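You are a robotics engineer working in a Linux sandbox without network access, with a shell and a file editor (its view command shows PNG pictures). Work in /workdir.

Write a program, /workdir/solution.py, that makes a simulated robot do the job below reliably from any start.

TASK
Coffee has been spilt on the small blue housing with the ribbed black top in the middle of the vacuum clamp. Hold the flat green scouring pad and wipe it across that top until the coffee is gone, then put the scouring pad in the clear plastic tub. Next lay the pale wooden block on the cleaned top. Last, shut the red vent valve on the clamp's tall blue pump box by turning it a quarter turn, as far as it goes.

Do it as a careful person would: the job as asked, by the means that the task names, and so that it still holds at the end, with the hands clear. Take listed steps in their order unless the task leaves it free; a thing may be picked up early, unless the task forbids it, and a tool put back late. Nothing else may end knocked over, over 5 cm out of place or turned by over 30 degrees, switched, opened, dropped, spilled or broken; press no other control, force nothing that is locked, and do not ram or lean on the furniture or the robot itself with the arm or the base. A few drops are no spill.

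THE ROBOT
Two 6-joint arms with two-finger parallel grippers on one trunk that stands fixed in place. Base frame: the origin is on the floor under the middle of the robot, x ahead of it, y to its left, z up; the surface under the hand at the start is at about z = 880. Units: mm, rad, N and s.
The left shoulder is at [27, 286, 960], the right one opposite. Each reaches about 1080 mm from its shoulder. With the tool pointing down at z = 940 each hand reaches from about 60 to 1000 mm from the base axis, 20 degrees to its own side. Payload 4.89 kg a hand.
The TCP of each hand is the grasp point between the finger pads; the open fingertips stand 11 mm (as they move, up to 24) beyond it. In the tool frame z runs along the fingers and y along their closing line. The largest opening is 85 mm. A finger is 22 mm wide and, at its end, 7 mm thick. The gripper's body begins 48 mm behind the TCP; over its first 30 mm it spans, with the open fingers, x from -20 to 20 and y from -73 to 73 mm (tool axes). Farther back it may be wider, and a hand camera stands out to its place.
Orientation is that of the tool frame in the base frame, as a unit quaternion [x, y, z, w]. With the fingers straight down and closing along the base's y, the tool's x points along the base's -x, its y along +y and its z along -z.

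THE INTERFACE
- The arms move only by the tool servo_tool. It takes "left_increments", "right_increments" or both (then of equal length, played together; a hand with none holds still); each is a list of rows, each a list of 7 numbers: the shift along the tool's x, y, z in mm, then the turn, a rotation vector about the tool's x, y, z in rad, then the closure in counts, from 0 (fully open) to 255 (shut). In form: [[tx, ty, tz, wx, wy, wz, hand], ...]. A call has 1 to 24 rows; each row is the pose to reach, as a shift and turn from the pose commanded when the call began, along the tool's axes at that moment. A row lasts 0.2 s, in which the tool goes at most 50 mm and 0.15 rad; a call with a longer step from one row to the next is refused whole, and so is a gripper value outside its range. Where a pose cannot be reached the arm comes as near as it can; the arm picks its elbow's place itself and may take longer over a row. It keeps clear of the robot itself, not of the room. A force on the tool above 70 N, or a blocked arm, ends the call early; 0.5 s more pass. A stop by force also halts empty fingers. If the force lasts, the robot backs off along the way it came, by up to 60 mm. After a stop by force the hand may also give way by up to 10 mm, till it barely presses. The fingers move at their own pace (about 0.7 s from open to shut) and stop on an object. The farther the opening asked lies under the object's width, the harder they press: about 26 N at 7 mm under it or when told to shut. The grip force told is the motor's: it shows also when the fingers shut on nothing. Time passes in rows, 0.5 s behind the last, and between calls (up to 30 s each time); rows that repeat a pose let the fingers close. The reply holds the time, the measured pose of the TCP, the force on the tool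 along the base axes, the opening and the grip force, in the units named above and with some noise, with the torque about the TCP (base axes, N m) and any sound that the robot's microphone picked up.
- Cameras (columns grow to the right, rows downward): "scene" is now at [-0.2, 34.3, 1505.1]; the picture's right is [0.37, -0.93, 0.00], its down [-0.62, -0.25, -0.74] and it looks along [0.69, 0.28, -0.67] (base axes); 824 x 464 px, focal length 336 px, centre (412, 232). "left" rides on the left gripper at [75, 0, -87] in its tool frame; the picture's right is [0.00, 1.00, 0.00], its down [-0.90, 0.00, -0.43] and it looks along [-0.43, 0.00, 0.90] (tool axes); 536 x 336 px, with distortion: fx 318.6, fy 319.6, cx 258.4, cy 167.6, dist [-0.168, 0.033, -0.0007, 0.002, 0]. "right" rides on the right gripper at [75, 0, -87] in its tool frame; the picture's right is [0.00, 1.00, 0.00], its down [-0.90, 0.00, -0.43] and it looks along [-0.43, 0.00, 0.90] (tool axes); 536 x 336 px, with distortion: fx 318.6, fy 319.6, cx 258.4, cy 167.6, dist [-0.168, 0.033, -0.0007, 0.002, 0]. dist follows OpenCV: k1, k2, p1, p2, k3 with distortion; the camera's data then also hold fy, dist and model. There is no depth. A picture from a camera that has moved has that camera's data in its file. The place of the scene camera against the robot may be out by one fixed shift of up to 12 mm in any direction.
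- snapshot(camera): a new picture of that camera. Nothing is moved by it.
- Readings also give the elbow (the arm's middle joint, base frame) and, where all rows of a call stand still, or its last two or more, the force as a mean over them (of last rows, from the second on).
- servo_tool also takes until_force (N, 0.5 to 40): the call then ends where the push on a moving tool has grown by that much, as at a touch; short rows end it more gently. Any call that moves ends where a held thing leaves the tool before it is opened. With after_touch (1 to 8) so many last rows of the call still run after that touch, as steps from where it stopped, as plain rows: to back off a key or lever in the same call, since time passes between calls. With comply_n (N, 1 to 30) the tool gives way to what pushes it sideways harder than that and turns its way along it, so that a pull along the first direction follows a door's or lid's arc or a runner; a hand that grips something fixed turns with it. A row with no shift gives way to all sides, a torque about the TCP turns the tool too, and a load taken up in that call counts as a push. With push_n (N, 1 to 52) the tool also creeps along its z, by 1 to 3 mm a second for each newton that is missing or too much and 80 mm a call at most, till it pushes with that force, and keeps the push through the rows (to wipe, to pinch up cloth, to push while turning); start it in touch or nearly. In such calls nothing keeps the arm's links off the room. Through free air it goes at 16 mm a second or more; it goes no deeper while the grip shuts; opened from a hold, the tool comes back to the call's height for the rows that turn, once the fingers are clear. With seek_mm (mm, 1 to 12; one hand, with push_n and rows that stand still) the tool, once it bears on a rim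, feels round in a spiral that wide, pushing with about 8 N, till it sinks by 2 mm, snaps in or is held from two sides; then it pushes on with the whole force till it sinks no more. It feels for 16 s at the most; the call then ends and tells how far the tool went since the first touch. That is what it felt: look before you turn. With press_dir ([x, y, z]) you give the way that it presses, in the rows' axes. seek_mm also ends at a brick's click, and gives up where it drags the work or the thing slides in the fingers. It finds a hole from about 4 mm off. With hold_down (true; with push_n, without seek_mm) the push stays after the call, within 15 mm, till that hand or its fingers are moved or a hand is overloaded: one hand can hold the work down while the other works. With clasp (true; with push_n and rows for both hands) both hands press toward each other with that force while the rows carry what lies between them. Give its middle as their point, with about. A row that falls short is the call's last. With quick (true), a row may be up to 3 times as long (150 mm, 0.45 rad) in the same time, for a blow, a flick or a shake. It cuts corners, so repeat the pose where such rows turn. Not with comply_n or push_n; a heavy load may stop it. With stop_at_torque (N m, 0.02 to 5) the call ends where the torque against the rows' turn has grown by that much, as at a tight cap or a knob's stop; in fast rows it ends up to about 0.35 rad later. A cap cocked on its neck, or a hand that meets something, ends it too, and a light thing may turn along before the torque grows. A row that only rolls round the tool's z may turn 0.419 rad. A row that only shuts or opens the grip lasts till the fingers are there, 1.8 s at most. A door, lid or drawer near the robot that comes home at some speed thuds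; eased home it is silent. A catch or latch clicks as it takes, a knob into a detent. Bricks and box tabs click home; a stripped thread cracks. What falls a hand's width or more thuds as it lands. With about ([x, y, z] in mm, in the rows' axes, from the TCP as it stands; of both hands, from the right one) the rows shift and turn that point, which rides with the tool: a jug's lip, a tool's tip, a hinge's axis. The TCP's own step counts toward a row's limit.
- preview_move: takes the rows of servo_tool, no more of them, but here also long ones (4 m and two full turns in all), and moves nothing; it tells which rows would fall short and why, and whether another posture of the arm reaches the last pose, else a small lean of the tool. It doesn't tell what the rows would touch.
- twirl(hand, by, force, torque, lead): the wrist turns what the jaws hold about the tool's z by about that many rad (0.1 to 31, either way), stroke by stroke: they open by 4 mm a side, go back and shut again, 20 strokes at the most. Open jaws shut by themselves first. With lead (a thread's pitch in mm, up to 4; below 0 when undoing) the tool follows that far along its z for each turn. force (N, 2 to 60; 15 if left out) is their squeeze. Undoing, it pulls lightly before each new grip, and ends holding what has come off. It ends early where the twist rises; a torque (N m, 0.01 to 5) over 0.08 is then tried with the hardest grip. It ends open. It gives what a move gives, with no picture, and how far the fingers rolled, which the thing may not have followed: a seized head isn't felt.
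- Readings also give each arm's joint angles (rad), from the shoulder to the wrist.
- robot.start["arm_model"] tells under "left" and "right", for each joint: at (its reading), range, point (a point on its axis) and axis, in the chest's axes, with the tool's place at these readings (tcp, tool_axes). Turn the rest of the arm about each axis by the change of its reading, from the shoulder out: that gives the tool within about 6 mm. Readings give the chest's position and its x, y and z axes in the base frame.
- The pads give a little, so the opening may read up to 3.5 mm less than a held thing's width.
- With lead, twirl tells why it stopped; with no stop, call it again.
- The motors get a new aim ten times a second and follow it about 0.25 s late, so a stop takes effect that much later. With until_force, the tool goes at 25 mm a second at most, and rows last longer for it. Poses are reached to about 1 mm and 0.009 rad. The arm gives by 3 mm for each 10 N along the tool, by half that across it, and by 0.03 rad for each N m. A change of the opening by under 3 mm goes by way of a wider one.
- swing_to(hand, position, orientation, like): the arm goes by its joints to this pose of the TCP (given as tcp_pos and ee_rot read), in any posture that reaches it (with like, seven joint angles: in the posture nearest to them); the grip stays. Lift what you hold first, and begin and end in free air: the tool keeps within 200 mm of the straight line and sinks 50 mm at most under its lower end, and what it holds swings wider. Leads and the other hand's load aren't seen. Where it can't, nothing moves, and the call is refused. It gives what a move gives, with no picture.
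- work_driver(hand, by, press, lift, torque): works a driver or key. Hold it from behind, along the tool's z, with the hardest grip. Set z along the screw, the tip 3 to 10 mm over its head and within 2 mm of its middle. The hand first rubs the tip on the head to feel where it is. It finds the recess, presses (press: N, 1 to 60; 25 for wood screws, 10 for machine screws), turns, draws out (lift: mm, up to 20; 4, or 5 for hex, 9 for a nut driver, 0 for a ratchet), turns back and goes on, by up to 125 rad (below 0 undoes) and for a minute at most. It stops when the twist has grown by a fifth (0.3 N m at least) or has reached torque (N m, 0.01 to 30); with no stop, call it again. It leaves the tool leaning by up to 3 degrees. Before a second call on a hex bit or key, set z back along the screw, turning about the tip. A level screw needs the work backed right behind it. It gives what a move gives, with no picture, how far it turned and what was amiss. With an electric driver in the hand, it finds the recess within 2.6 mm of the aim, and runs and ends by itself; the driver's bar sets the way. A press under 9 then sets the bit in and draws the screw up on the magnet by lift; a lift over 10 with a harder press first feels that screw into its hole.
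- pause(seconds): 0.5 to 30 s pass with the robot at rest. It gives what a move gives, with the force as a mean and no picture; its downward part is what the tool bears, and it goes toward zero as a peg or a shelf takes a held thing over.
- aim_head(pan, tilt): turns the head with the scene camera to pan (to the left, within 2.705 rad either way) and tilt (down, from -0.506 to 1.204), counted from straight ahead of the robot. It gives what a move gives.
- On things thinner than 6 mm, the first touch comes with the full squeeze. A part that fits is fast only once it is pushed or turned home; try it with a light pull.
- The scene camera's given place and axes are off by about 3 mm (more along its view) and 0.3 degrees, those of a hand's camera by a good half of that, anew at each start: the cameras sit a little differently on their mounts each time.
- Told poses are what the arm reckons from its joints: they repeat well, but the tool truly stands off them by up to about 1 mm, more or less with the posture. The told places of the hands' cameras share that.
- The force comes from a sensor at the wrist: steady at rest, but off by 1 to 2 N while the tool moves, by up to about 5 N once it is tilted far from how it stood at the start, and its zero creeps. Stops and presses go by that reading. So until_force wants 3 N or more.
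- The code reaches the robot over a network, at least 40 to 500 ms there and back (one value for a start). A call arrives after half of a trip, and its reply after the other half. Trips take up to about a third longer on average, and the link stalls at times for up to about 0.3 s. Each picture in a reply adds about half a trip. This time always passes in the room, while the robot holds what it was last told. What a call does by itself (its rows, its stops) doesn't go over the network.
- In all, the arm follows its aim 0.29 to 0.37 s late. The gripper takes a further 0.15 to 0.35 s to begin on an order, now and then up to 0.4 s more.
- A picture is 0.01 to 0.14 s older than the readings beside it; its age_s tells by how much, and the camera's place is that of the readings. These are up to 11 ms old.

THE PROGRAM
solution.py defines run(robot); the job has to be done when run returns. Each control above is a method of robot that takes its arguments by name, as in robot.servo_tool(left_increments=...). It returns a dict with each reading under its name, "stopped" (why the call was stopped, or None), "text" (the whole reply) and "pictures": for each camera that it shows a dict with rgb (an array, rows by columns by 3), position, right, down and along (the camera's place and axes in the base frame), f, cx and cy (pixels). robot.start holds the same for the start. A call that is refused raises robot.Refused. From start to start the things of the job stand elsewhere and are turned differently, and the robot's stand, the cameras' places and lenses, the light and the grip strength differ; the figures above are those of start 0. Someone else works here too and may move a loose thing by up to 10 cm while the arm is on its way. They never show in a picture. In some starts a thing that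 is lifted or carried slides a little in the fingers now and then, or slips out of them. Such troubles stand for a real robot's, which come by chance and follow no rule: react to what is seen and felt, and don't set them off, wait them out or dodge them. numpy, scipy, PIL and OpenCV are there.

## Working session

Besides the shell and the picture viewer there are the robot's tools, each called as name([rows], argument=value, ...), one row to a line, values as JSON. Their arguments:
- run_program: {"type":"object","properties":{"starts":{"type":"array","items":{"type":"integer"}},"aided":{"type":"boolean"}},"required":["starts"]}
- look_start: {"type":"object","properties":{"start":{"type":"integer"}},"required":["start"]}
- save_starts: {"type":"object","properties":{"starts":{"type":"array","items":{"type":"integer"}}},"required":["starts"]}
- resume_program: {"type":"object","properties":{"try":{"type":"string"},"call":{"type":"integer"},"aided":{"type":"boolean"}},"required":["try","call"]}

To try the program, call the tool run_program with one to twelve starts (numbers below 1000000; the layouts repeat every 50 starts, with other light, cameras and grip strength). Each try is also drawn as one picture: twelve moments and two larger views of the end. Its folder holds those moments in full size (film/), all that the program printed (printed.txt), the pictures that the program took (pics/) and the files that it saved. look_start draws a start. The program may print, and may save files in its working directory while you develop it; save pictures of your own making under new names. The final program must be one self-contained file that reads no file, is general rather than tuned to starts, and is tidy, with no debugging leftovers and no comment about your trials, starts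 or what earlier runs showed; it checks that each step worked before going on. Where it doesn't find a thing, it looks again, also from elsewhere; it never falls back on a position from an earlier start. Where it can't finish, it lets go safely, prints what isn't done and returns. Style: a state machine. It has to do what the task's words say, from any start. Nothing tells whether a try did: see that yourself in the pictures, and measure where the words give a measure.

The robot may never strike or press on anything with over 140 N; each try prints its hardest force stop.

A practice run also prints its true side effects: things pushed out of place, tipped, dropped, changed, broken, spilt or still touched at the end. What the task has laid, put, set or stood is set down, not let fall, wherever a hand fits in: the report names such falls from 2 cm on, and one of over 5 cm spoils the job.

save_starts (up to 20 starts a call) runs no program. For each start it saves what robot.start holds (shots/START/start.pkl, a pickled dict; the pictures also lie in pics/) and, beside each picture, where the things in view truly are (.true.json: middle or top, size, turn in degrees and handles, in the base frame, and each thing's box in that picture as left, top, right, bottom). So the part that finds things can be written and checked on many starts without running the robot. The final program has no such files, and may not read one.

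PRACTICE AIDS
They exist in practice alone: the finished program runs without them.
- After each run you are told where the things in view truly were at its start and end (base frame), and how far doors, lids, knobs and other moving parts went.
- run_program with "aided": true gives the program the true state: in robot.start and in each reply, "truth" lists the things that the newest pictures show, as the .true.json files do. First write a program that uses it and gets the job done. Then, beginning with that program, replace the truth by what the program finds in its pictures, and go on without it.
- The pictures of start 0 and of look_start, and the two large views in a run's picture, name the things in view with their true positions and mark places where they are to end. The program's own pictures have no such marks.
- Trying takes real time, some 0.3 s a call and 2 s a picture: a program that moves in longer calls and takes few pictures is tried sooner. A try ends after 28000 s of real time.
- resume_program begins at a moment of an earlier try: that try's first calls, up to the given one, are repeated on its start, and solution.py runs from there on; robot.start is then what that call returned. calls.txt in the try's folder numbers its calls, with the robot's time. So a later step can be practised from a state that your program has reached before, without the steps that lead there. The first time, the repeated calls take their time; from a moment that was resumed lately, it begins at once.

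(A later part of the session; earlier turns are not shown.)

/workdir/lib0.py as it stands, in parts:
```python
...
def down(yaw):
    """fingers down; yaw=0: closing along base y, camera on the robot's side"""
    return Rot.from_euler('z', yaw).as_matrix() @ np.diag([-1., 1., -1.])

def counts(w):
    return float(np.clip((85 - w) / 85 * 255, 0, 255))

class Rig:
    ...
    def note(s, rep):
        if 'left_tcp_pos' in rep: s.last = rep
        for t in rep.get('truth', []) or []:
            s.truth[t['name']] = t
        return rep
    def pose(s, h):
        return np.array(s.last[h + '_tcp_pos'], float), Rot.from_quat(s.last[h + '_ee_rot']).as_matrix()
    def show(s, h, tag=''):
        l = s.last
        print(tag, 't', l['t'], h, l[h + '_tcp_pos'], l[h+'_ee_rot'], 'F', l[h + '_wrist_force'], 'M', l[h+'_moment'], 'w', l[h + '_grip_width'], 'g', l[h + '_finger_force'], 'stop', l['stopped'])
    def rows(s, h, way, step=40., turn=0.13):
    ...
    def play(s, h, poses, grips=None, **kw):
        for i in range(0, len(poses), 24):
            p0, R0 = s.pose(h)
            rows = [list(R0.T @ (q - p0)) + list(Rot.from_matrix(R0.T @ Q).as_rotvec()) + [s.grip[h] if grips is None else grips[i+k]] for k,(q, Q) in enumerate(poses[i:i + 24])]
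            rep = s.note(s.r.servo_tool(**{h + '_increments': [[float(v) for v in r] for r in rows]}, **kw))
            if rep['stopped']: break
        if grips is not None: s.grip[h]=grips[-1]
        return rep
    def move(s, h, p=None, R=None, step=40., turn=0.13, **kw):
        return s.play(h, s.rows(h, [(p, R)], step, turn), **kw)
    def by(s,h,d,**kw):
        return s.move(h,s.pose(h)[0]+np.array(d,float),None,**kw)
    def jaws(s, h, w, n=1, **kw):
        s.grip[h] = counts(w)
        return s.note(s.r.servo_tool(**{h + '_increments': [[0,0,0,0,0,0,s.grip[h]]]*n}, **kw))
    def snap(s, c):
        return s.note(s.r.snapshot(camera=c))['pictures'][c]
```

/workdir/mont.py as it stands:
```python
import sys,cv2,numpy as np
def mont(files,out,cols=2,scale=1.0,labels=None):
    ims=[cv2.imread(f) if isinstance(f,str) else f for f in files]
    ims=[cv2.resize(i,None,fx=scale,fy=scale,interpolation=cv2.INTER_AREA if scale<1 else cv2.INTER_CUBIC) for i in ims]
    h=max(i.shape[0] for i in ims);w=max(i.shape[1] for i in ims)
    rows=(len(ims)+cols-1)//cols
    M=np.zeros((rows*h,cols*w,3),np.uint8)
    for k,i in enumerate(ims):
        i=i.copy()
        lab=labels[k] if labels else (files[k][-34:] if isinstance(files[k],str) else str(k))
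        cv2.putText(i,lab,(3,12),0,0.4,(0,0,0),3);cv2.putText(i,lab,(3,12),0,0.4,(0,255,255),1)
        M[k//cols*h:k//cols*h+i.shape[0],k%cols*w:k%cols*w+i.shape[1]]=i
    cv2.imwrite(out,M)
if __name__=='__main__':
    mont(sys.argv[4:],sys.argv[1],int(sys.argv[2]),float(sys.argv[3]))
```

View /tmp/m.png

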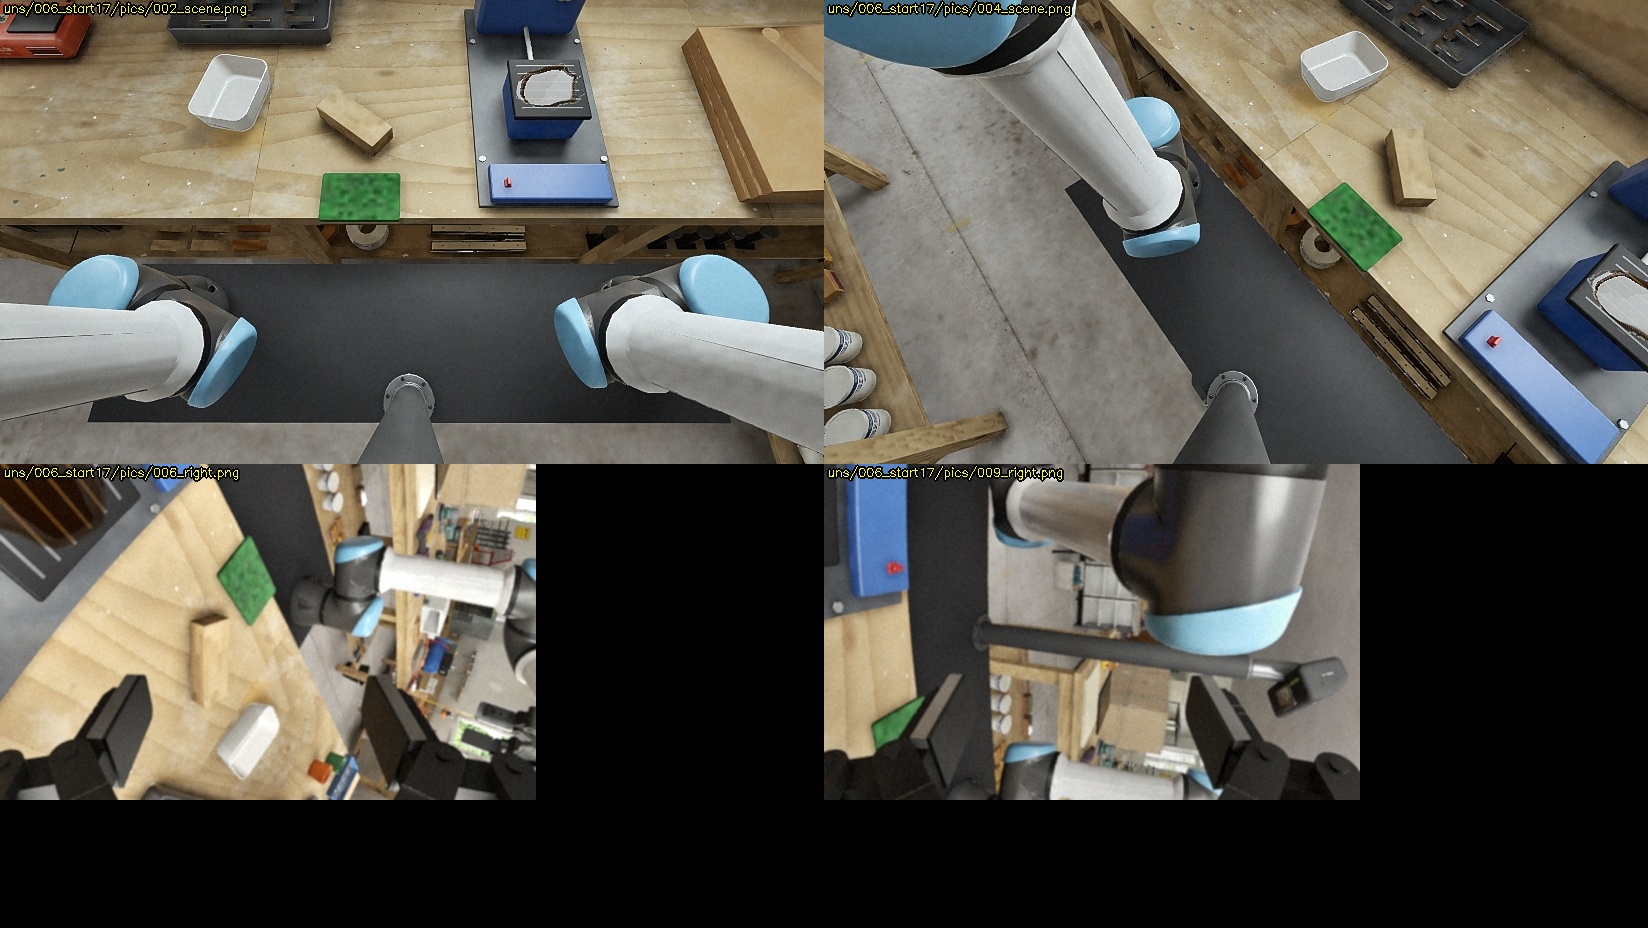

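```bash
cd /workdir; cat > kin.py <<'E'
import numpy as np, pickle, json, cv2
from scipy.spatial.transform import Rotation as Rot
M=pickle.load(open('/workdir/shots/0/start.pkl','rb'))['arm_model']
CH=np.array([0,0,960.])
def fk(h,q):
    m=M[h]; R=np.eye(3); t=np.zeros(3); pts=[];axs=[]
    for i in range(7):
        a=np.array(m['axis'][i]);p=np.array(m['point'][i])
        pts.append(R@p+t+CH);axs.append(R@a)
        if i==2: continue
        Q=Rot.from_rotvec(a/np.linalg.norm(a)*(q[i]-m['at'][i])).as_matrix()
        t=R@(p-Q@p)+t; R=R@Q
    return R@np.array(m['tcp'])+t+CH, R@np.array(m['tool_axes']).T, np.array(pts), np.array(axs)
def ik(h,p,R,q0,it=60):
    q=np.array(q0,float)
    for _ in range(it):
        P,Q,pts,axs=fk(h,q)
        e=np.r_[(p-P)/300,Rot.from_matrix(R@Q.T).as_rotvec()]
        if np.linalg.norm(e)<1e-4: return q
        J=np.vstack([np.cross(axs,P-pts).T/300,axs.T])
        dq=J.T@np.linalg.solve(J@J.T+1e-4*np.eye(6),e)
        q+=dq*min(1,0.4/np.abs(dq).max())
    return None
def loadpic(f):
    d=json.load(open(f.replace('.png','.json'))); d={k:(np.array(v) if isinstance(v,list) else v) for k,v in d.items()}
    d['rgb']=cv2.imread(f)[:,:,::-1].copy(); return d
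def ray(c,u,v):
    if 'dist' in c:
        K=np.array([[c['f'],0,c['cx']],[0,c['fy'],c['cy']],[0,0,1]])
        x,y=cv2.undistortPoints(np.array([[[u,v]]],float),K,np.array(c['dist'],float))[0,0]
    else: x,y=(u-c['cx'])/c['f'],(v-c['cy'])/c['f']
    return c['along']+x*c['right']+y*c['down']
def hit(c,u,v,z):
    d=ray(c,u,v); return c['position']+d*(z-c['position'][2])/d[2]
E
python3 -c "
from kin import *
np.set_printoptions(precision=1,suppress=True)
c=loadpic('runs/006_start17/pics/002_scene.png'); print({k:v for k,v in c.items() if k!='rgb'})
print('edge',hit(c,200,218,880),hit(c,650,218,880),'pad',hit(c,319,220,889),hit(c,400,173,889))
print('plat',hit(c,400,263,797),hit(c,400,422,797),hit(c,409,397,800),hit(c,90,422,797))
print('plate',hit(c,479,207,888),hit(c,618,207,888))
print('ctrl',hit(c,490,197,910),hit(c,613,197,910),hit(c,490,164,910))
"
for s in 0 1 2 3 4 5 6 7; do cat shots/$s/pics/000_left.json; echo;  cat shots/$s/pics/000_scene.json; echo; done
```

```text
{'position': array([ -25.8,    0. , 1468.9]), 'right': array([ 0., -1.,  0.]), 'down': array([-0.9, -0. , -0.4]), 'along': array([ 0.4,  0. , -0.9]), 'f': 344.6, 'cx': 412.0, 'cy': 232.0, 'age_s': 0.065}
edge [229.9 394.8 880. ] [ 230.2 -443.   880. ] pad [222.1 170.2 889. ] [320.9  23.3 889. ]
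plat [167.   24.3 797. ] [-116.8   20.6  797. ] [-77.6   5.2 800. ] [-117.   554.8  797. ]
plate [ 248.9 -124.5  888. ] [ 249. -383.  888.]
ctrl [ 258.5 -141.1  910. ] [ 258.6 -363.8  910. ] [ 327.8 -146.7  910. ]
{"position": [359.1, 189.1, 1338.7], "right": [-0.001, 1.0, -0.0033], "down": [0.9022, 0.0024, 0.4312], "along": [0.4312, -0.0025, -0.9022], "f": 318.6, "cx": 258.4, "cy": 167.6, "fy": 319.6, "dist": [-0.168, 0.033, -0.0007, 0.002, 0], "model": "radial", "age_s": 0.023}
{"position": [-0.2, 34.3, 1505.1], "right": [0.3711, -0.9286, 0.0], "down": [-0.6228, -0.2489, -0.7417], "along": [0.6887, 0.2753, -0.6707], "f": 336.0, "cx": 412.0, "cy": 232.0, "age_s": 0.039}
{"position": [293.3, 125.0, 1387.0], "right": [0.0004, 1.0, 0.0011], "down": [0.9024, -0.0008, 0.4309], "along": [0.4309, 0.0008, -0.9024], "f": 318.6, "cx": 258.4, "cy": 167.6, "fy": 319.6, "dist": [-0.168, 0.033, -0.0007, 0.002, 0], "model": "radial", "age_s": 0.101}
{"position": [-6.7, 20.6, 1489.3], "right": [0.252, -0.9677, 0.0], "down": [-0.7677, -0.1999, -0.6088], "along": [0.5892, 0.1534, -0.7933], "f": 347.1, "cx": 412.0, "cy": 232.0, "age_s": 0.077}
{"position": [293.6, 122.4, 1389.4], "right": [0.0017, 1.0, 0.0012], "down": [0.9022, -0.0021, 0.4312], "along": [0.4312, 0.0004, -0.9022], "f": 318.6, "cx": 258.4, "cy": 167.6, "fy": 319.6, "dist": [-0.168, 0.033, -0.0007, 0.002, 0], "model": "radial", "age_s": 0.092}
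{"position": [11.0, 12.0, 1516.7], "right": [0.1229, -0.9924, 0.0], "down": [-0.572, -0.0709, -0.8172], "along": [0.811, 0.1005, -0.5764], "f": 311.7, "cx": 412.0, "cy": 232.0, "age_s": 0.095}
{"position": [292.0, 124.3, 1363.5], "right": [-0.0004, 1.0, -0.0007], "down": [0.9034, 0.0006, 0.4288], "along": [0.4288, -0.0005, -0.9034], "f": 318.6, "cx": 258.4, "cy": 167.6, "fy": 319.6, "dist": [-0.168, 0.033, -0.0007, 0.002, 0], "model": "radial", "age_s": 0.019}
{"position": [5.6, -14.5, 1505.7], "right": [-0.1561, -0.9877, 0.0], "down": [-0.6577, 0.104, -0.746], "along": [0.7369, -0.1165, -0.6659], "f": 311.1, "cx": 412.0, "cy": 232.0, "age_s": 0.044}
{"position": [307.9, 70.3, 1371.1], "right": [0.0006, 1.0, 0.0015], "down": [0.9024, -0.0013, 0.431], "along": [0.431, 0.0011, -0.9024], "f": 318.6, "cx": 258.4, "cy": 167.6, "fy": 319.6, "dist": [-0.168, 0.033, -0.0007, 0.002, 0], "model": "radial", "age_s": 0.129}
{"position": [-2.5, -19.7, 1494.3], "right": [-0.229, -0.9734, 0.0], "down": [-0.7351, 0.1729, -0.6556], "along": [0.6381, -0.1501, -0.7551], "f": 377.2, "cx": 412.0, "cy": 232.0, "age_s": 0.105}
{"position": [352.6, 203.4, 1321.7], "right": [0.0018, 1.0, -0.0005], "down": [0.9025, -0.0014, 0.4307], "along": [0.4307, -0.0011, -0.9025], "f": 318.6, "cx": 258.4, "cy": 167.6, "fy": 319.6, "dist": [-0.168, 0.033, -0.0007, 0.002, 0], "model": "radial", "age_s": 0.107}
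{"position": [-1.6, -2.5, 1492.5], "right": [-0.0287, -0.9996, 0.0], "down": [-0.7686, 0.022, -0.6393], "along": [0.6391, -0.0183, -0.7689], "f": 321.0, "cx": 412.0, "cy": 232.0, "age_s": 0.092}
{"position": [429.6, 246.4, 1320.2], "right": [-0.0025, 1.0, -0.0016], "down": [0.9031, 0.0029, 0.4295], "along": [0.4295, -0.0004, -0.9031], "f": 318.6, "cx": 258.4, "cy": 167.6, "fy": 319.6, "dist": [-0.168, 0.033, -0.0007, 0.002, 0], "model": "radial", "age_s": 0.026}
{"position": [-5.7, 21.4, 1490.9], "right": [0.2581, -0.9661, 0.0], "down": [-0.7552, -0.2017, -0.6237], "along": [0.6026, 0.161, -0.7817], "f": 342.5, "cx": 412.0, "cy": 232.0, "age_s": 0.03}
{"position": [349.7, 208.1, 1337.2], "right": [0.0007, 1.0, 0.0003], "down": [0.9038, -0.0008, 0.4278], "along": [0.4278, -0.0, -0.9038], "f": 318.6, "cx": 258.4, "cy": 167.6, "fy": 319.6, "dist": [-0.168, 0.033, -0.0007, 0.002, 0], "model": "radial", "age_s": 0.08}
{"position": [-8.0, 21.6, 1488.1], "right": [0.2666, -0.9638, 0.0], "down": [-0.7733, -0.2139, -0.5968], "along": [0.5753, 0.1591, -0.8024], "f": 364.8, "cx": 412.0, "cy": 232.0, "age_s": 0.079}
```

```bash
cd /workdir; cat >> lib0.py <<'E'

def slanted(az, pitch, flip=1):
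    """tool points along azimuth az, pitched down; closing line in the vertical plane. flip=1: camera on the right-hand side"""
    z = np.array([np.cos(az)*np.cos(pitch), np.sin(az)*np.cos(pitch), -np.sin(pitch)])
    x = flip*np.array([np.sin(az), -np.cos(az), 0.])
    return np.column_stack([x, np.cross(z, x), z])
def tip(w):
    return float(np.interp(w,[0,20,40,52,60,70,80,85],[24,23.8,22.5,20.8,19,16.5,13,11]))
E
cat > e5.py <<'E'
def run(robot):
    g = Rig(robot)
    h='left'
    def padpose(cam='left'):
        g.snap(cam)
        pad = g.truth['scouring pad']; print(pad)
        return np.array(pad['centre']), np.radians((pad['yaw']+90)%180-90)
    robot.aim_head(pan=0.,tilt=1.15)
    g.move('right',[400,-480,1260])
    xe=g.truth['vacuum clamp pod']['top'][0]-228
    c,yaw=padpose()
    R=down(yaw+np.pi/2)
    g.grip[h]=counts(70)
    g.move(h, c+[0,0,100], R)
    g.move(h, c+[0,0,30], R)
    g.move(h, c+[0,0,10], R,step=2,until_force=4); g.show(h)
    g.jaws(h,70,n=3,push_n=5); g.show(h)
    z=g.pose(h)[0][2]
    g.move(h,[xe+80,90,z],down(0),step=10,turn=0.08,push_n=5); g.show(h)
    padpose()
    z=g.pose(h)[0][2]
    g.move(h,[xe+15,80,z],down(0),step=10,turn=0.08,push_n=5); g.show(h)
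    g.by(h,[0,0,80])
    c,yaw=padpose()
    th=np.radians(35)
    for flip in (1,-1):
        R=slanted(0,th,flip)
        p0,R0=g.pose(h)
        P=np.array([xe-40,80,930])
        print(robot.preview_move(left_increments=[list(R0.T@(P+[0,0,100]-p0))+list(Rot.from_matrix(R0.T@R).as_rotvec())+[0],list(R0.T@(P-p0))+list(Rot.from_matrix(R0.T@R).as_rotvec())+[0]])['text'])
    print(g.last['left_joint angles'])
E
cat lib0.py e5.py > solution.py
```

```text
(no output)
```

run_program(starts=[0], aided=true)

```text
start 0: the program ran to its end; ended at 20 s after 14 calls; force stops 0; side effects: scourer was laid on the spill, not wiped over it; picture: runs/007_start0/film.png
truly, at the start (base frame, mm): scouring pad middle [460.0, 170.0, 885.0], turned 171.0 degrees; plastic drip tub middle [365.0, 391.0, 905.0], turned -28.0 degrees; pine offcut middle [774.0, 148.0, 898.0], turned -127.0 degrees; vacuum clamp pod top [508.0, -160.0, 965.0], turned -90.0 degrees; vacuum clamp vent valve middle [773.0, -210.0, 1061.0], turned to 90.0 degrees (shut 0.0, open 90.0); vacuum clamp switch middle [333.0, -80.0, 916.0], slid to 0.0 (shut 0.0, open 14.0)
truly, at the end (base frame, mm): scouring pad middle [388.0, 117.0, 884.0], turned 146.0 degrees; plastic drip tub middle [365.0, 391.0, 905.0], turned -28.0 degrees; pine offcut middle [774.0, 148.0, 898.0], turned -127.0 degrees; vacuum clamp pod top [508.0, -160.0, 965.0], turned -90.0 degrees; vacuum clamp switch middle [333.0, -80.0, 916.0], slid to 0.0 (shut 0.0, open 14.0); bare fibreboard door middle [508.0, -674.0, 925.0], turned -88.0 degrees; bare fibreboard door middle [508.0, -672.0, 907.0], turned -89.0 degrees; bare fibreboard door middle [508.0, -670.0, 889.0], turned -90.0 degrees
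truly, parts that move: vacuum clamp vent valve turns from 0 (shut) to 90 (open) degrees: 90 at the start, 90 to 90 on the way, 90 at the end; vacuum clamp switch slides from 0 (shut) to 14 (open) mm: 0 at the start, 0 to 0 on the way, 0 at the end; cabinet hinge arm turns from 0 (shut) to 100 (open) degrees: -0 at the start, -0 to -0 on the way, -0 at the end; cabinet hinge arm turns from 0 (shut) to 100 (open) degrees: -0 at the start, -0 to -0 on the way, -0 at the end; cabinet hinge arm turns from 0 (shut) to 100 (open) degrees: -0 at the start, -0 to -0 on the way, -0 at the end
{'name': 'scouring pad', 'centre': [460.0, 170.0, 885.0], 'size': [150.0, 100.0, 9.0], 'yaw': 171.0, 'tilt': 0, 'foot_top_z': [880.0, 889.0]}
 t 10.4 left [460.9, 170.0, 904.9] [-0.649, 0.761, 0.002, -0.001] F [-0.7, 0.2, 0.7] M [-0.02, -0.07, -0.01] w 70.4 g 0.0 stop stopped in row 8 (left hand): the force on the tool changed by as much as was asked; the commanded pose now lies on the row's line, as far along as the tool got
 t 11.7 left [461.0, 170.2, 903.4] [-0.649, 0.761, 0.001, 0.0] F [-0.4, 0.0, 2.5] M [-0.01, -0.09, 0.01] w 70.4 g 0.5 stop None
 t 16.0 left [359.4, 90.2, 902.2] [0.0, 1.0, 0.001, 0.001] F [1.6, 1.6, 4.3] M [0.2, 0.01, -0.08] w 71.0 g 2.2 stop None
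{'name': 'scouring pad', 'centre': [431.0, 123.0, 883.0], 'size': [150.0, 100.0, 9.0], 'yaw': 149.0, 'tilt': 0, 'foot_top_z': [879.0, 888.0]}
 t 18.2 left [295.1, 79.1, 902.5] [-0.001, 1.0, 0.0, 0.003] F [1.9, -0.6, 3.9] M [0.17, -0.11, -0.09] w 70.7 g 0.4 stop None
{'name': 'scouring pad', 'centre': [388.0, 117.0, 884.0], 'size': [150.0, 100.0, 9.0], 'yaw': 146.0, 'tilt': 0, 'foot_top_z': [880.0, 889.0]}
every row is in reach
every row is in reach
[0.635, -0.164, 0.0, 2.147, 1.988, 1.567, 0.641]
```

```bash
cd /workdir; cat > e6.py <<'E'
def run(robot):
    g = Rig(robot)
    h='left'
    def padpose(cam='left'):
        g.snap(cam)
        pad = g.truth['scouring pad']; print(pad)
        return np.array(pad['centre']), np.radians(pad['yaw'])
    robot.aim_head(pan=0.,tilt=1.15)
    g.move('right',[400,-480,1260])
    xe=g.truth['vacuum clamp pod']['top'][0]-228
    c,yaw=padpose('scene')
    k=int(round(yaw/(np.pi/2))); a,b=(75,50) if k%2==0 else (50,75)
    w=60 if b==50 else 80
    g.grip[h]=counts(w)
    R=down(0)
    p=np.array([c[0]+a+11+15,c[1],880+tip(w)])
    g.move(h, p+[0,0,100], R)
    g.move(h, p+[0,0,2.5], R,step=20); g.show(h)
    g.move(h,[xe+14+a+11,c[1],p[2]+2.5],R,step=8); g.show(h)
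    g.by(h,[6,0,0]);g.by(h,[0,0,120])
    c,yaw=padpose('scene')
    th=np.radians(35)
    R=slanted(0,th,1)
    z=R[:,2]; n=np.array([np.sin(th),0,np.cos(th)])
    d=28
    def hand(E,w):
        return E+z*(d-tip(w))+n*w/2
    def edge(al):
        return np.array([c[0]+a-2*a*np.cos(al),c[1],880+2*a*np.sin(al)])
    w=60
    g.grip[h]=counts(w)
    E=edge(0)-[0,0,8]
    pre=hand(E,w)-[45,0,0]
    g.move(h,pre+[0,0,110],R); g.show(h)
    g.move(h,pre,R,step=25); g.show(h); print(g.last['left_joint angles'])
    g.snap('left');g.snap('scene')
    g.move(h,hand(E,w),R,step=15); g.show(h)
    padpose('left')
    g.play(h,[(hand(edge(al),w),R) for al in np.linspace(0,th,10)]); g.show(h)
    padpose('left')
    ws=np.linspace(w,9,8)
    g.play(h,[(hand(edge(th),x),R) for x in ws],[counts(x) for x in ws]); g.show(h)
    g.jaws(h,0); g.show(h)
    padpose('left')
    g.by(h,[30,0,80],step=20); g.show(h)
    padpose('left'); g.snap('scene')
    p,R=g.pose(h); print('in hand',R.T@(np.array(g.truth['scouring pad']['centre'])-p))
E
cat lib0.py e6.py > solution.py
```

```text
(no output)
```

run_program(starts=[17,1], aided=true)

```text
start 17: the program ran to its end; ended at 34 s after 23 calls; force stops 1, the hardest at 76 N; side effects: scourer was laid on the spill, not wiped over it; picture: runs/008_start17/film.png
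truly, at the start (base frame, mm): scouring pad middle [270.0, 92.0, 885.0], turned 90.0 degrees; plastic drip tub middle [495.0, 362.0, 905.0], turned -11.0 degrees; pine offcut middle [431.0, 110.0, 898.0], turned 51.0 degrees; vacuum clamp pod top [458.0, -260.0, 965.0], turned -90.0 degrees; vacuum clamp vent valve middle [723.0, -310.0, 1061.0], turned to 90.0 degrees (shut 0.0, open 90.0); vacuum clamp switch middle [283.0, -180.0, 916.0], slid to 0.0 (shut 0.0, open 14.0)
truly, at the end (base frame, mm): scouring pad middle [300.0, 88.0, 885.0], turned 90.0 degrees; plastic drip tub middle [495.0, 362.0, 905.0], turned -11.0 degrees; pine offcut middle [416.0, 143.0, 898.0], turned 58.0 degrees; vacuum clamp pod top [458.0, -260.0, 965.0], turned -90.0 degrees; vacuum clamp vent valve middle [723.0, -310.0, 1061.0], turned to 90.0 degrees (shut 0.0, open 90.0); vacuum clamp switch middle [283.0, -180.0, 916.0], slid to 0.0 (shut 0.0, open 14.0); bare fibreboard door middle [458.0, -774.0, 925.0], turned -88.0 degrees
truly, parts that move: vacuum clamp vent valve turns from 0 (shut) to 90 (open) degrees: 90 at the start, 90 to 90 on the way, 90 at the end; vacuum clamp switch slides from 0 (shut) to 14 (open) mm: 0 at the start, 0 to 0 on the way, 0 at the end; cabinet hinge arm turns from 0 (shut) to 100 (open) degrees: -0 at the start, -0 to -0 on the way, -0 at the end; cabinet hinge arm turns from 0 (shut) to 100 (open) degrees: -0 at the start, -0 to -0 on the way, -0 at the end; cabinet hinge arm turns from 0 (shut) to 100 (open) degrees: -0 at the start, -0 to -0 on the way, -0 at the end
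{'name': 'scouring pad', 'centre': [270.0, 92.0, 885.0], 'size': [150.0, 100.0, 9.0], 'yaw': 90.0, 'tilt': 0, 'foot_top_z': [880.0, 889.0]}
 t 9.4 left [348.5, 98.4, 919.1] [-0.002, 0.999, 0.036, 0.011] F [-7.5, 22.6, 62.1] M [2.29, -0.03, 0.3] w 84.8 g 9.7 stop None
 t 10.6 left [348.6, 97.7, 918.4] [-0.001, 0.999, 0.044, 0.012] F [-0.2, -0.6, -0.7] M [0.07, -0.06, 0.01] w 81.6 g 0.2 stop stopped in row 3 (left hand): the force on the tool passed its limit at 76 N (the readings are from after the stop); the commanded pose is now the measured one
{'name': 'scouring pad', 'centre': [270.0, 92.0, 885.0], 'size': [150.0, 100.0, 9.0], 'yaw': 90.0, 'tilt': 0, 'foot_top_z': [880.0, 889.0]}
 t 18.6 left [199.6, 91.3, 1001.6] [0.628, -0.627, 0.326, -0.326] F [1.0, 2.3, 1.1] M [-0.14, 0.13, -0.29] w 60.4 g 0.1 stop None
 t 20.5 left [199.2, 92.8, 891.9] [-0.628, 0.628, -0.325, 0.325] F [1.0, 2.7, 1.9] M [-0.18, 0.21, -0.35] w 60.4 g 0.1 stop None
[1.333, 0.223, 0.0, 2.62, 3.166, 2.489, 2.744]
 t 23.0 left [234.7, 92.3, 893.2] [-0.631, 0.634, -0.316, 0.317] F [-32.1, 0.4, 11.1] M [-0.01, 1.37, -0.2] w 65.6 g 14.3 stop None
{'name': 'scouring pad', 'centre': [270.0, 92.0, 885.0], 'size': [150.0, 100.0, 9.0], 'yaw': 90.0, 'tilt': 0, 'foot_top_z': [880.0, 889.0]}
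 t 26.3 left [270.4, 92.0, 956.0] [0.624, -0.619, 0.338, -0.337] F [1.2, 2.7, 0.6] M [-0.18, 0.07, -0.34] w 60.8 g 0.0 stop None
{'name': 'scouring pad', 'centre': [300.0, 88.0, 885.0], 'size': [150.0, 100.0, 9.0], 'yaw': 90.0, 'tilt': 0, 'foot_top_z': [880.0, 889.0]}
 t 29.2 left [243.6, 91.3, 938.7] [-0.625, 0.629, -0.327, 0.327] F [1.4, 2.7, 1.1] M [-0.18, 0.15, -0.34] w 9.6 g 0.0 stop None
 t 30.5 left [243.7, 91.3, 938.8] [-0.625, 0.629, -0.327, 0.327] F [1.1, 2.6, 1.2] M [-0.17, 0.13, -0.33] w 0.0 g 21.5 stop None
{'name': 'scouring pad', 'centre': [300.0, 88.0, 885.0], 'size': [150.0, 100.0, 9.0], 'yaw': 90.0, 'tilt': 0, 'foot_top_z': [880.0, 889.0]}
 t 32.8 left [274.3, 92.0, 1018.1] [-0.625, 0.629, -0.326, 0.327] F [0.7, 2.3, 0.5] M [-0.16, 0.03, -0.31] w 0.0 g 21.9 stop None
{'name': 'scouring pad', 'centre': [300.0, 88.0, 885.0], 'size': [150.0, 100.0, 9.0], 'yaw': 90.0, 'tilt': 0, 'foot_top_z': [880.0, 889.0]}
in hand [ 4.40258047 94.28992097 97.37621932]

start 1: the program crashed; ended at 23 s after 18 calls; force stops 1, the hardest at 70 N; side effects: joinery bench is still touched; scourer was laid on the spill, not wiped over it; picture: runs/008_start1/film.png
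truly, at the start (base frame, mm): scouring pad middle [389.0, 108.0, 885.0], turned -176.0 degrees; plastic drip tub middle [525.0, 329.0, 905.0], turned 31.0 degrees; pine offcut middle [755.0, 115.0, 898.0], turned -13.0 degrees; vacuum clamp pod top [558.0, -210.0, 965.0], turned -90.0 degrees; vacuum clamp vent valve middle [823.0, -260.0, 1061.0], turned to 90.0 degrees (shut 0.0, open 90.0); vacuum clamp switch middle [383.0, -130.0, 916.0], slid to 0.0 (shut 0.0, open 14.0)
truly, at the end (base frame, mm): scouring pad middle [414.0, 83.0, 885.0], turned -175.0 degrees; plastic drip tub middle [525.0, 329.0, 905.0], turned 31.0 degrees; pine offcut middle [755.0, 115.0, 898.0], turned -13.0 degrees; vacuum clamp pod top [558.0, -210.0, 965.0], turned -90.0 degrees; vacuum clamp switch middle [383.0, -130.0, 916.0], slid to 0.0 (shut 0.0, open 14.0); bare fibreboard door middle [558.0, -724.0, 925.0], turned -88.0 degrees
truly, parts that move: vacuum clamp vent valve turns from 0 (shut) to 90 (open) degrees: 90 at the start, 90 to 90 on the way, 90 at the end; vacuum clamp switch slides from 0 (shut) to 14 (open) mm: 0 at the start, 0 to 0 on the way, 0 at the end; cabinet hinge arm turns from 0 (shut) to 100 (open) degrees: -0 at the start, -0 to -0 on the way, -0 at the end; cabinet hinge arm turns from 0 (shut) to 100 (open) degrees: -0 at the start, -0 to -0 on the way, -0 at the end; cabinet hinge arm turns from 0 (shut) to 100 (open) degrees: -0 at the start, -0 to -0 on the way, -0 at the end; cabinet hinge arm turns from 0 (shut) to 100 (open) degrees: -0 at the start, -0 to -0 on the way, -0 at the end
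{'name': 'scouring pad', 'centre': [389.0, 108.0, 885.0], 'size': [150.0, 100.0, 9.0], 'yaw': -176.0, 'tilt': 0, 'foot_top_z': [880.0, 889.0]}
 t 8.4 left [490.0, 107.5, 903.4] [0.0, 1.0, -0.004, 0.0] F [-1.2, 0.5, 6.1] M [-0.38, 0.07, 0.0] w 61.1 g 1.6 stop None
 t 11.4 left [430.5, 108.4, 899.9] [0.0, 1.0, 0.002, 0.002] F [2.5, -0.2, 3.7] M [-0.15, 0.14, 0.11] w 61.4 g 2.7 stop None
{'name': 'scouring pad', 'centre': [414.0, 83.0, 885.0], 'size': [150.0, 100.0, 9.0], 'yaw': -175.0, 'tilt': 0, 'foot_top_z': [880.0, 889.0]}
 t 18.2 left [318.4, 82.9, 1001.2] [0.627, -0.626, 0.33, -0.327] F [-2.8, 0.3, -2.7] M [0.11, -0.61, -0.05] w 60.5 g 0.1 stop None
 t 20.0 left [318.2, 83.8, 891.2] [0.629, -0.626, 0.324, -0.329] F [-2.9, 0.1, -2.3] M [0.1, -0.55, -0.01] w 60.5 g 0.1 stop None
[0.993, 0.386, 0.0, 2.559, 3.601, 2.332, 2.299]
 t 21.9 left [345.0, 82.9, 895.0] [-0.636, 0.64, -0.304, 0.307] F [-54.6, -1.3, 6.9] M [0.38, 1.62, 0.12] w 81.3 g 29.8 stop None
{'name': 'scouring pad', 'centre': [414.0, 83.0, 885.0], 'size': [150.0, 100.0, 9.0], 'yaw': -175.0, 'tilt': 0, 'foot_top_z': [880.0, 889.0]}
 t 23.0 left [338.4, 83.1, 891.9] [-0.642, 0.647, -0.29, 0.292] F [-33.7, -1.0, -7.0] M [-0.06, 0.64, 0.14] w 66.6 g 18.3 stop stopped in row 2 (left hand): the force on the tool passed its limit at 70 N (the readings are from after the stop); the commanded pose is now the measured one
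{'name': 'scouring pad', 'centre': [414.0, 83.0, 885.0], 'size': [150.0, 100.0, 9.0], 'yaw': -175.0, 'tilt': 0, 'foot_top_z': [880.0, 889.0]}
Traceback (most recent call last):
  File "solution.py", line 105, in run
    g.play(h,[(hand(edge(th),x),R) for x in ws],[counts(x) for x in ws]); g.show(h)
    ~~~~~~^^^^^^^^^^^^^^^^^^^^^^^^^^^^^^^^^^^^^^^^^^^^^^^^^^^^^^^^^^^^^^
  File "solution.py", line 43, in play
    rep = s.note(s.r.servo_tool(**{h + '_increments': [[float(v) for v in r] for r in rows]}, **kw))
                 ~~~~~~~~~~~~~~^^^^^^^^^^^^^^^^^^^^^^^^^^^^^^^^^^^^^^^^^^^^^^^^^^^^^^^^^^^^^^^^^^^^
Refused: row 1 steps farther than a row can; nothing moved
```

```bash
cd /workdir; python3 - <<'E'
s=open('e6.py').read()
s=s.replace("""    g.move(h, p+[0,0,100], R)
    g.move(h, p+[0,0,2.5], R,step=20); g.show(h)""","""    g.move(h, p+[0,0,50], R)
    g.note(robot.pause(seconds=1))
    c,yaw=padpose('left')
    p=np.array([c[0]+a+11+15,c[1],880+tip(w)])
    g.move(h, p+[0,0,20], R)
    g.move(h, p+[0,0,2.5], R,step=4,until_force=4); g.show(h)""")
s=s.replace("g.move(h,hand(E,w),R,step=15)","g.move(h,hand(E,w),R,step=5,until_force=5)")
open('e6.py','w').write(s)
s=open('lib0.py').read()
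s=s.replace("'stop', l['stopped'])","'stop', (l['stopped'] or '')[:90])").replace("l[h+'_ee_rot'], 'F'","'F'")
open('lib0.py','w').write(s)
E
cat lib0.py e6.py > solution.py
```

```text
(no output)
```

run_program(starts=[16,1], aided=true)

```text
start 16: the program ran to its end; ended at 39 s after 26 calls; force stops 0; side effects: scourer is still touched; scourer was laid on the spill, not wiped over it; picture: runs/009_start16/film.png
truly, at the start (base frame, mm): scouring pad middle [396.0, 33.0, 885.0], turned -87.0 degrees; plastic drip tub middle [408.0, 398.0, 905.0], turned 68.0 degrees; pine offcut middle [615.0, 144.0, 898.0], turned -151.0 degrees; vacuum clamp pod top [558.0, -210.0, 965.0], turned -90.0 degrees; vacuum clamp vent valve middle [823.0, -260.0, 1061.0], turned to 90.0 degrees (shut 0.0, open 90.0); vacuum clamp switch middle [383.0, -130.0, 916.0], slid to 0.0 (shut 0.0, open 14.0)
truly, at the end (base frame, mm): scouring pad middle [388.0, 35.0, 991.0], turned -89.0 degrees; plastic drip tub middle [408.0, 398.0, 905.0], turned 68.0 degrees; pine offcut middle [615.0, 144.0, 898.0], turned -151.0 degrees; vacuum clamp pod top [558.0, -210.0, 965.0], turned -90.0 degrees; vacuum clamp switch middle [383.0, -130.0, 916.0], slid to 0.0 (shut 0.0, open 14.0); bare fibreboard door middle [558.0, -724.0, 925.0], turned -88.0 degrees
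truly, parts that move: vacuum clamp vent valve turns from 0 (shut) to 90 (open) degrees: 90 at the start, 90 to 90 on the way, 90 at the end; vacuum clamp switch slides from 0 (shut) to 14 (open) mm: 0 at the start, 0 to 0 on the way, 0 at the end; cabinet hinge arm turns from 0 (shut) to 100 (open) degrees: -0 at the start, -0 to -0 on the way, -0 at the end
{'name': 'scouring pad', 'centre': [396.0, 33.0, 885.0], 'size': [150.0, 100.0, 9.0], 'yaw': -87.0, 'tilt': 0, 'foot_top_z': [880.0, 889.0]}
{'name': 'scouring pad', 'centre': [396.0, 33.0, 885.0], 'size': [150.0, 100.0, 9.0], 'yaw': -87.0, 'tilt': 0, 'foot_top_z': [880.0, 889.0]}
 t 12.5 left [471.7, 33.2, 895.6] F [-0.2, -0.7, -0.4] M [0.08, -0.03, 0.01] w 80.4 g 0.0 stop 
 t 15.2 left [405.9, 33.1, 895.6] F [-0.2, 0.2, 0.1] M [-0.03, -0.07, -0.01] w 80.4 g 0.0 stop 
{'name': 'scouring pad', 'centre': [345.0, 35.0, 885.0], 'size': [150.0, 100.0, 9.0], 'yaw': -90.0, 'tilt': 0, 'foot_top_z': [880.0, 889.0]}
 t 22.1 left [274.7, 34.8, 1000.9] F [-0.7, 1.9, 0.0] M [-0.12, -0.12, -0.2] w 60.5 g 0.2 stop 
 t 24.0 left [273.7, 35.8, 891.6] F [0.1, 1.8, 0.2] M [-0.13, -0.02, -0.18] w 60.5 g 0.1 stop 
[1.175, 0.37, 0.0, 2.461, 3.33, 2.428, 2.51]
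 t 27.7 left [319.8, 35.3, 891.3] F [-0.7, 0.9, -0.5] M [-0.08, -0.19, -0.09] w 60.5 g 0.0 stop 
{'name': 'scouring pad', 'centre': [345.0, 35.0, 885.0], 'size': [150.0, 100.0, 9.0], 'yaw': -90.0, 'tilt': 0, 'foot_top_z': [880.0, 889.0]}
 t 31.0 left [338.0, 34.6, 956.7] F [0.1, 1.8, -1.1] M [-0.15, -0.17, -0.19] w 60.5 g 0.1 stop 
{'name': 'scouring pad', 'centre': [357.0, 34.0, 912.0], 'size': [150.0, 100.0, 9.0], 'yaw': -90.0, 'tilt': 35, 'foot_top_z': [880.0, 945.0]}
 t 34.0 left [318.9, 35.0, 938.2] F [0.0, 1.2, 0.3] M [-0.06, -0.03, -0.1] w 8.8 g 0.1 stop 
 t 35.5 left [319.0, 35.1, 938.1] F [0.5, 1.4, -0.2] M [-0.09, -0.05, -0.15] w 4.4 g 27.6 stop 
{'name': 'scouring pad', 'centre': [358.0, 35.0, 911.0], 'size': [150.0, 100.0, 9.0], 'yaw': -89.0, 'tilt': 35, 'foot_top_z': [879.0, 944.0]}
 t 37.9 left [348.9, 35.2, 1018.0] F [-0.9, 0.9, 0.0] M [-0.08, -0.11, -0.11] w 4.4 g 27.3 stop 
{'name': 'scouring pad', 'centre': [388.0, 35.0, 991.0], 'size': [150.0, 100.0, 9.0], 'yaw': -89.0, 'tilt': 35, 'foot_top_z': [959.0, 1023.0]}
in hand [ 0.41607435 -0.14527428 47.51479535]

start 1: the program ran to its end; ended at 34 s after 26 calls; force stops 0; side effects: scourer is still touched; scourer was laid on the spill, not wiped over it; picture: runs/009_start1/film.png
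truly, at the start (base frame, mm): scouring pad middle [389.0, 108.0, 885.0], turned -176.0 degrees; plastic drip tub middle [525.0, 329.0, 905.0], turned 31.0 degrees; pine offcut middle [755.0, 115.0, 898.0], turned -13.0 degrees; vacuum clamp pod top [558.0, -210.0, 965.0], turned -90.0 degrees; vacuum clamp vent valve middle [823.0, -260.0, 1061.0], turned to 90.0 degrees (shut 0.0, open 90.0); vacuum clamp switch middle [383.0, -130.0, 916.0], slid to 0.0 (shut 0.0, open 14.0)
truly, at the end (base frame, mm): scouring pad middle [390.0, 111.0, 1006.0], turned -180.0 degrees; plastic drip tub middle [525.0, 329.0, 905.0], turned 31.0 degrees; pine offcut middle [755.0, 115.0, 898.0], turned -13.0 degrees; vacuum clamp pod top [558.0, -210.0, 965.0], turned -90.0 degrees; vacuum clamp switch middle [383.0, -130.0, 916.0], slid to 0.0 (shut 0.0, open 14.0); bare fibreboard door middle [558.0, -724.0, 925.0], turned -88.0 degrees
truly, parts that move: vacuum clamp vent valve turns from 0 (shut) to 90 (open) degrees: 90 at the start, 90 to 90 on the way, 90 at the end; vacuum clamp switch slides from 0 (shut) to 14 (open) mm: 0 at the start, 0 to 0 on the way, 0 at the end; cabinet hinge arm turns from 0 (shut) to 100 (open) degrees: -0 at the start, -0 to -0 on the way, -0 at the end; cabinet hinge arm turns from 0 (shut) to 100 (open) degrees: -0 at the start, -0 to -0 on the way, -0 at the end; cabinet hinge arm turns from 0 (shut) to 100 (open) degrees: -0 at the start, -0 to -0 on the way, -0 at the end; cabinet hinge arm turns from 0 (shut) to 100 (open) degrees: -0 at the start, -0 to -0 on the way, -0 at the end
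{'name': 'scouring pad', 'centre': [389.0, 108.0, 885.0], 'size': [150.0, 100.0, 9.0], 'yaw': -176.0, 'tilt': 0, 'foot_top_z': [880.0, 889.0]}
{'name': 'scouring pad', 'centre': [389.0, 108.0, 885.0], 'size': [150.0, 100.0, 9.0], 'yaw': -176.0, 'tilt': 0, 'foot_top_z': [880.0, 889.0]}
 t 11.3 left [490.1, 108.5, 901.2] F [0.0, 0.0, 0.1] M [0.0, -0.01, 0.02] w 60.5 g 0.0 stop 
 t 13.7 left [429.5, 108.0, 901.8] F [0.9, 0.1, -0.3] M [-0.01, 0.12, 0.02] w 60.5 g 0.1 stop 
{'name': 'scouring pad', 'centre': [343.0, 112.0, 885.0], 'size': [150.0, 100.0, 9.0], 'yaw': -180.0, 'tilt': 0, 'foot_top_z': [880.0, 889.0]}
 t 19.8 left [248.3, 112.1, 1002.0] F [-2.4, 0.4, -2.9] M [0.09, -0.59, -0.05] w 60.5 g 0.1 stop 
 t 21.5 left [246.9, 111.7, 891.7] F [-2.7, 1.3, -2.7] M [0.02, -0.59, -0.13] w 60.5 g 0.1 stop 
[1.159, 0.295, 0.0, 2.674, 3.489, 2.421, 2.485]
 t 24.6 left [292.6, 111.8, 890.9] F [-3.8, 1.1, -3.2] M [0.02, -0.75, -0.13] w 60.5 g 0.0 stop 
{'name': 'scouring pad', 'centre': [343.0, 112.0, 885.0], 'size': [150.0, 100.0, 9.0], 'yaw': -180.0, 'tilt': 0, 'foot_top_z': [880.0, 889.0]}
 t 27.5 left [320.3, 112.6, 985.1] F [-3.3, 0.0, -3.0] M [0.11, -0.66, -0.03] w 60.5 g 0.0 stop 
{'name': 'scouring pad', 'centre': [361.0, 112.0, 926.0], 'size': [150.0, 100.0, 9.0], 'yaw': -180.0, 'tilt': 35, 'foot_top_z': [880.0, 972.0]}
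 t 30.0 left [301.0, 112.3, 967.4] F [-2.5, -0.1, -3.1] M [0.12, -0.61, 0.0] w 9.6 g 0.1 stop 
 t 31.4 left [301.0, 112.3, 967.3] F [-2.7, 0.1, -2.6] M [0.12, -0.56, -0.01] w 4.5 g 25.3 stop 
{'name': 'scouring pad', 'centre': [360.0, 112.0, 926.0], 'size': [150.0, 100.0, 9.0], 'yaw': -180.0, 'tilt': 35, 'foot_top_z': [879.0, 973.0]}
 t 33.4 left [331.2, 111.9, 1047.3] F [-3.1, -0.3, -3.6] M [0.13, -0.7, 0.03] w 4.5 g 25.6 stop 
{'name': 'scouring pad', 'centre': [390.0, 111.0, 1006.0], 'size': [150.0, 100.0, 9.0], 'yaw': -180.0, 'tilt': 35, 'foot_top_z': [959.0, 1053.0]}
in hand [ 0.53570246  0.12312688 71.85845714]
```

```bash
cd /workdir; cat > e7.py <<'E'
def run(robot):
    g = Rig(robot)
    h='left'
    g.snap('scene')
    pod=np.array(g.truth['vacuum clamp pod']['top'])
    def inhand():
        g.snap('scene')
        p,R=g.pose(h); t=g.truth['scouring pad']; print('in hand',(R.T@(np.array(t['centre'])-p)).round(1),t['yaw'],t['tilt'],t['foot_top_z'])
    Rr=Rot.from_euler('x',0.45).as_matrix()@down(np.pi/2)
    g.move('right',pod+[0,-190,170],Rr); g.snap('right')
    th=np.radians(35)
    R=slanted(-np.pi/2,th,1)
    z=R[:,2]; n=-R[:,1]; print(n)
    reach=97.5
    def at(y,hh): return pod+[0,y,hh]-z*reach+n*4.5
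    p,R0=g.pose(h)
    g.play(h,g.rows(h,[(p+[30,0,60],None),(at(-66,50),R)])); g.show(h); print(g.last['left_joint angles'])
    pd=[float(v) for v in R.T@[0,0,-1]]
    for k in range(3):
        g.move(h,at(-66,10))
        g.move(h,at(-66,-10),step=2,until_force=3); g.show(h)
        rep=g.by(h,[0,130,0],step=10,push_n=4,press_dir=pd); g.show(h)
        inhand()
        g.by(h,[0,30,30]); g.snap('right')
E
cat lib0.py e7.py > solution.py
```

```text
(no output)
```

resume_program(try="009_start16", call=26, aided=true)

```text
start 16: the program ran to its end; ended at 77 s after 22 calls; force stops 0; side effects: scourer is still touched; picture: runs/010_start16/film.png
truly, at the start (base frame, mm): scouring pad middle [396.0, 33.0, 885.0], turned -87.0 degrees; plastic drip tub middle [408.0, 398.0, 905.0], turned 68.0 degrees; pine offcut middle [615.0, 144.0, 898.0], turned -151.0 degrees; vacuum clamp pod top [558.0, -210.0, 965.0], turned -90.0 degrees; vacuum clamp vent valve middle [823.0, -260.0, 1061.0], turned to 90.0 degrees (shut 0.0, open 90.0); vacuum clamp switch middle [383.0, -130.0, 916.0], slid to 0.0 (shut 0.0, open 14.0)
truly, at the end (base frame, mm): scouring pad middle [558.0, -84.0, 1023.0], turned -179.0 degrees; plastic drip tub middle [408.0, 398.0, 905.0], turned 68.0 degrees; pine offcut middle [615.0, 144.0, 898.0], turned -151.0 degrees; vacuum clamp pod top [558.0, -210.0, 965.0], turned -90.0 degrees; vacuum clamp vent valve middle [823.0, -260.0, 1061.0], turned to 90.0 degrees (shut 0.0, open 90.0); vacuum clamp switch middle [383.0, -130.0, 916.0], slid to 0.0 (shut 0.0, open 14.0); bare fibreboard door middle [558.0, -724.0, 925.0], turned -88.0 degrees; bare fibreboard door middle [558.0, -722.0, 907.0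], turned -89.0 degrees; bare fibreboard door middle [558.0, -720.0, 889.0], turned -90.0 degrees; cabinet hinge arm middle [811.0, 300.0, 904.0], turned to -0.0 degrees (shut 0.0, open 100.0)
truly, parts that move: vacuum clamp vent valve turns from 0 (shut) to 90 (open) degrees: 90 at the start, 90 to 90 on the way, 90 at the end; vacuum clamp switch slides from 0 (shut) to 14 (open) mm: 0 at the start, 0 to 0 on the way, 0 at the end; cabinet hinge arm turns from 0 (shut) to 100 (open) degrees: -0 at the start, -0 to -0 on the way, -0 at the end
[ 3.51214273e-17 -5.73576436e-01  8.19152044e-01]
 t 46.9 left [557.8, -198.9, 1074.9] F [-1.5, 1.7, 2.6] M [0.21, -0.1, 0.15] w 4.4 g 27.4 stop 
[0.494, 0.501, 0.0, 1.532, 2.627, 0.764, 0.757]
 t 50.9 left [558.0, -198.2, 1021.8] F [-2.3, 1.1, 3.6] M [0.25, -0.17, 0.22] w 4.4 g 26.9 stop stopped in row 9 (left hand): the force on the tool changed by as much as was asked; the c
 t 54.5 left [558.5, -69.2, 1023.6] F [-1.0, 0.3, 4.7] M [-0.05, -0.06, 0.19] w 4.8 g 27.2 stop 
in hand [ 0.3 -1.3 53.7] -179.0 33 [963.0, 1025.0]
 t 61.1 left [558.2, -199.0, 1023.1] F [-1.5, 0.9, 3.1] M [0.3, -0.13, 0.17] w 4.4 g 27.0 stop stopped in row 8 (left hand): the force on the tool changed by as much as was asked; the c
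 t 64.6 left [557.6, -69.4, 1024.8] F [-1.0, 0.1, 3.4] M [-0.01, 0.02, 0.18] w 4.4 g 26.7 stop 
in hand [ 0.3 -0.2 54.2] -179.0 34 [963.0, 1026.0]
 t 71.2 left [558.1, -198.6, 1023.7] F [-1.3, 0.9, 2.6] M [0.26, -0.1, 0.12] w 4.4 g 27.7 stop stopped in row 9 (left hand): the force on the tool changed by as much as was asked; the c
 t 74.7 left [558.0, -69.2, 1025.3] F [-1.7, -0.4, 4.6] M [0.13, 0.0, 0.25] w 4.4 g 27.6 stop 
in hand [-0.3 -1.3 54.9] -179.0 34 [963.0, 1026.0]
```

```bash
cd /workdir; ls runs/010_start16/pics/*.png | tr '\n' ' '; python3 mont.py /tmp/m.png 3 1 $(ls runs/010_start16/pics/*right.png | tail -4); python3 - <<'E'
import cv2,glob
m=cv2.imread('/tmp/m.png'); s=cv2.imread(sorted(glob.glob('/workdir/runs/010_start16/pics/*scene.png'))[-1])
m[336:,536:536+824]=s[:336]
cv2.imwrite('/tmp/m.png',m)
E
```

```text
runs/010_start16/pics/033_scene.png runs/010_start16/pics/034_scene.png runs/010_start16/pics/036_right.png runs/010_start16/pics/043_scene.png runs/010_start16/pics/045_right.png runs/010_start16/pics/050_scene.png runs/010_start16/pics/052_right.png runs/010_start16/pics/057_scene.png runs/010_start16/pics/059_right.png 
```

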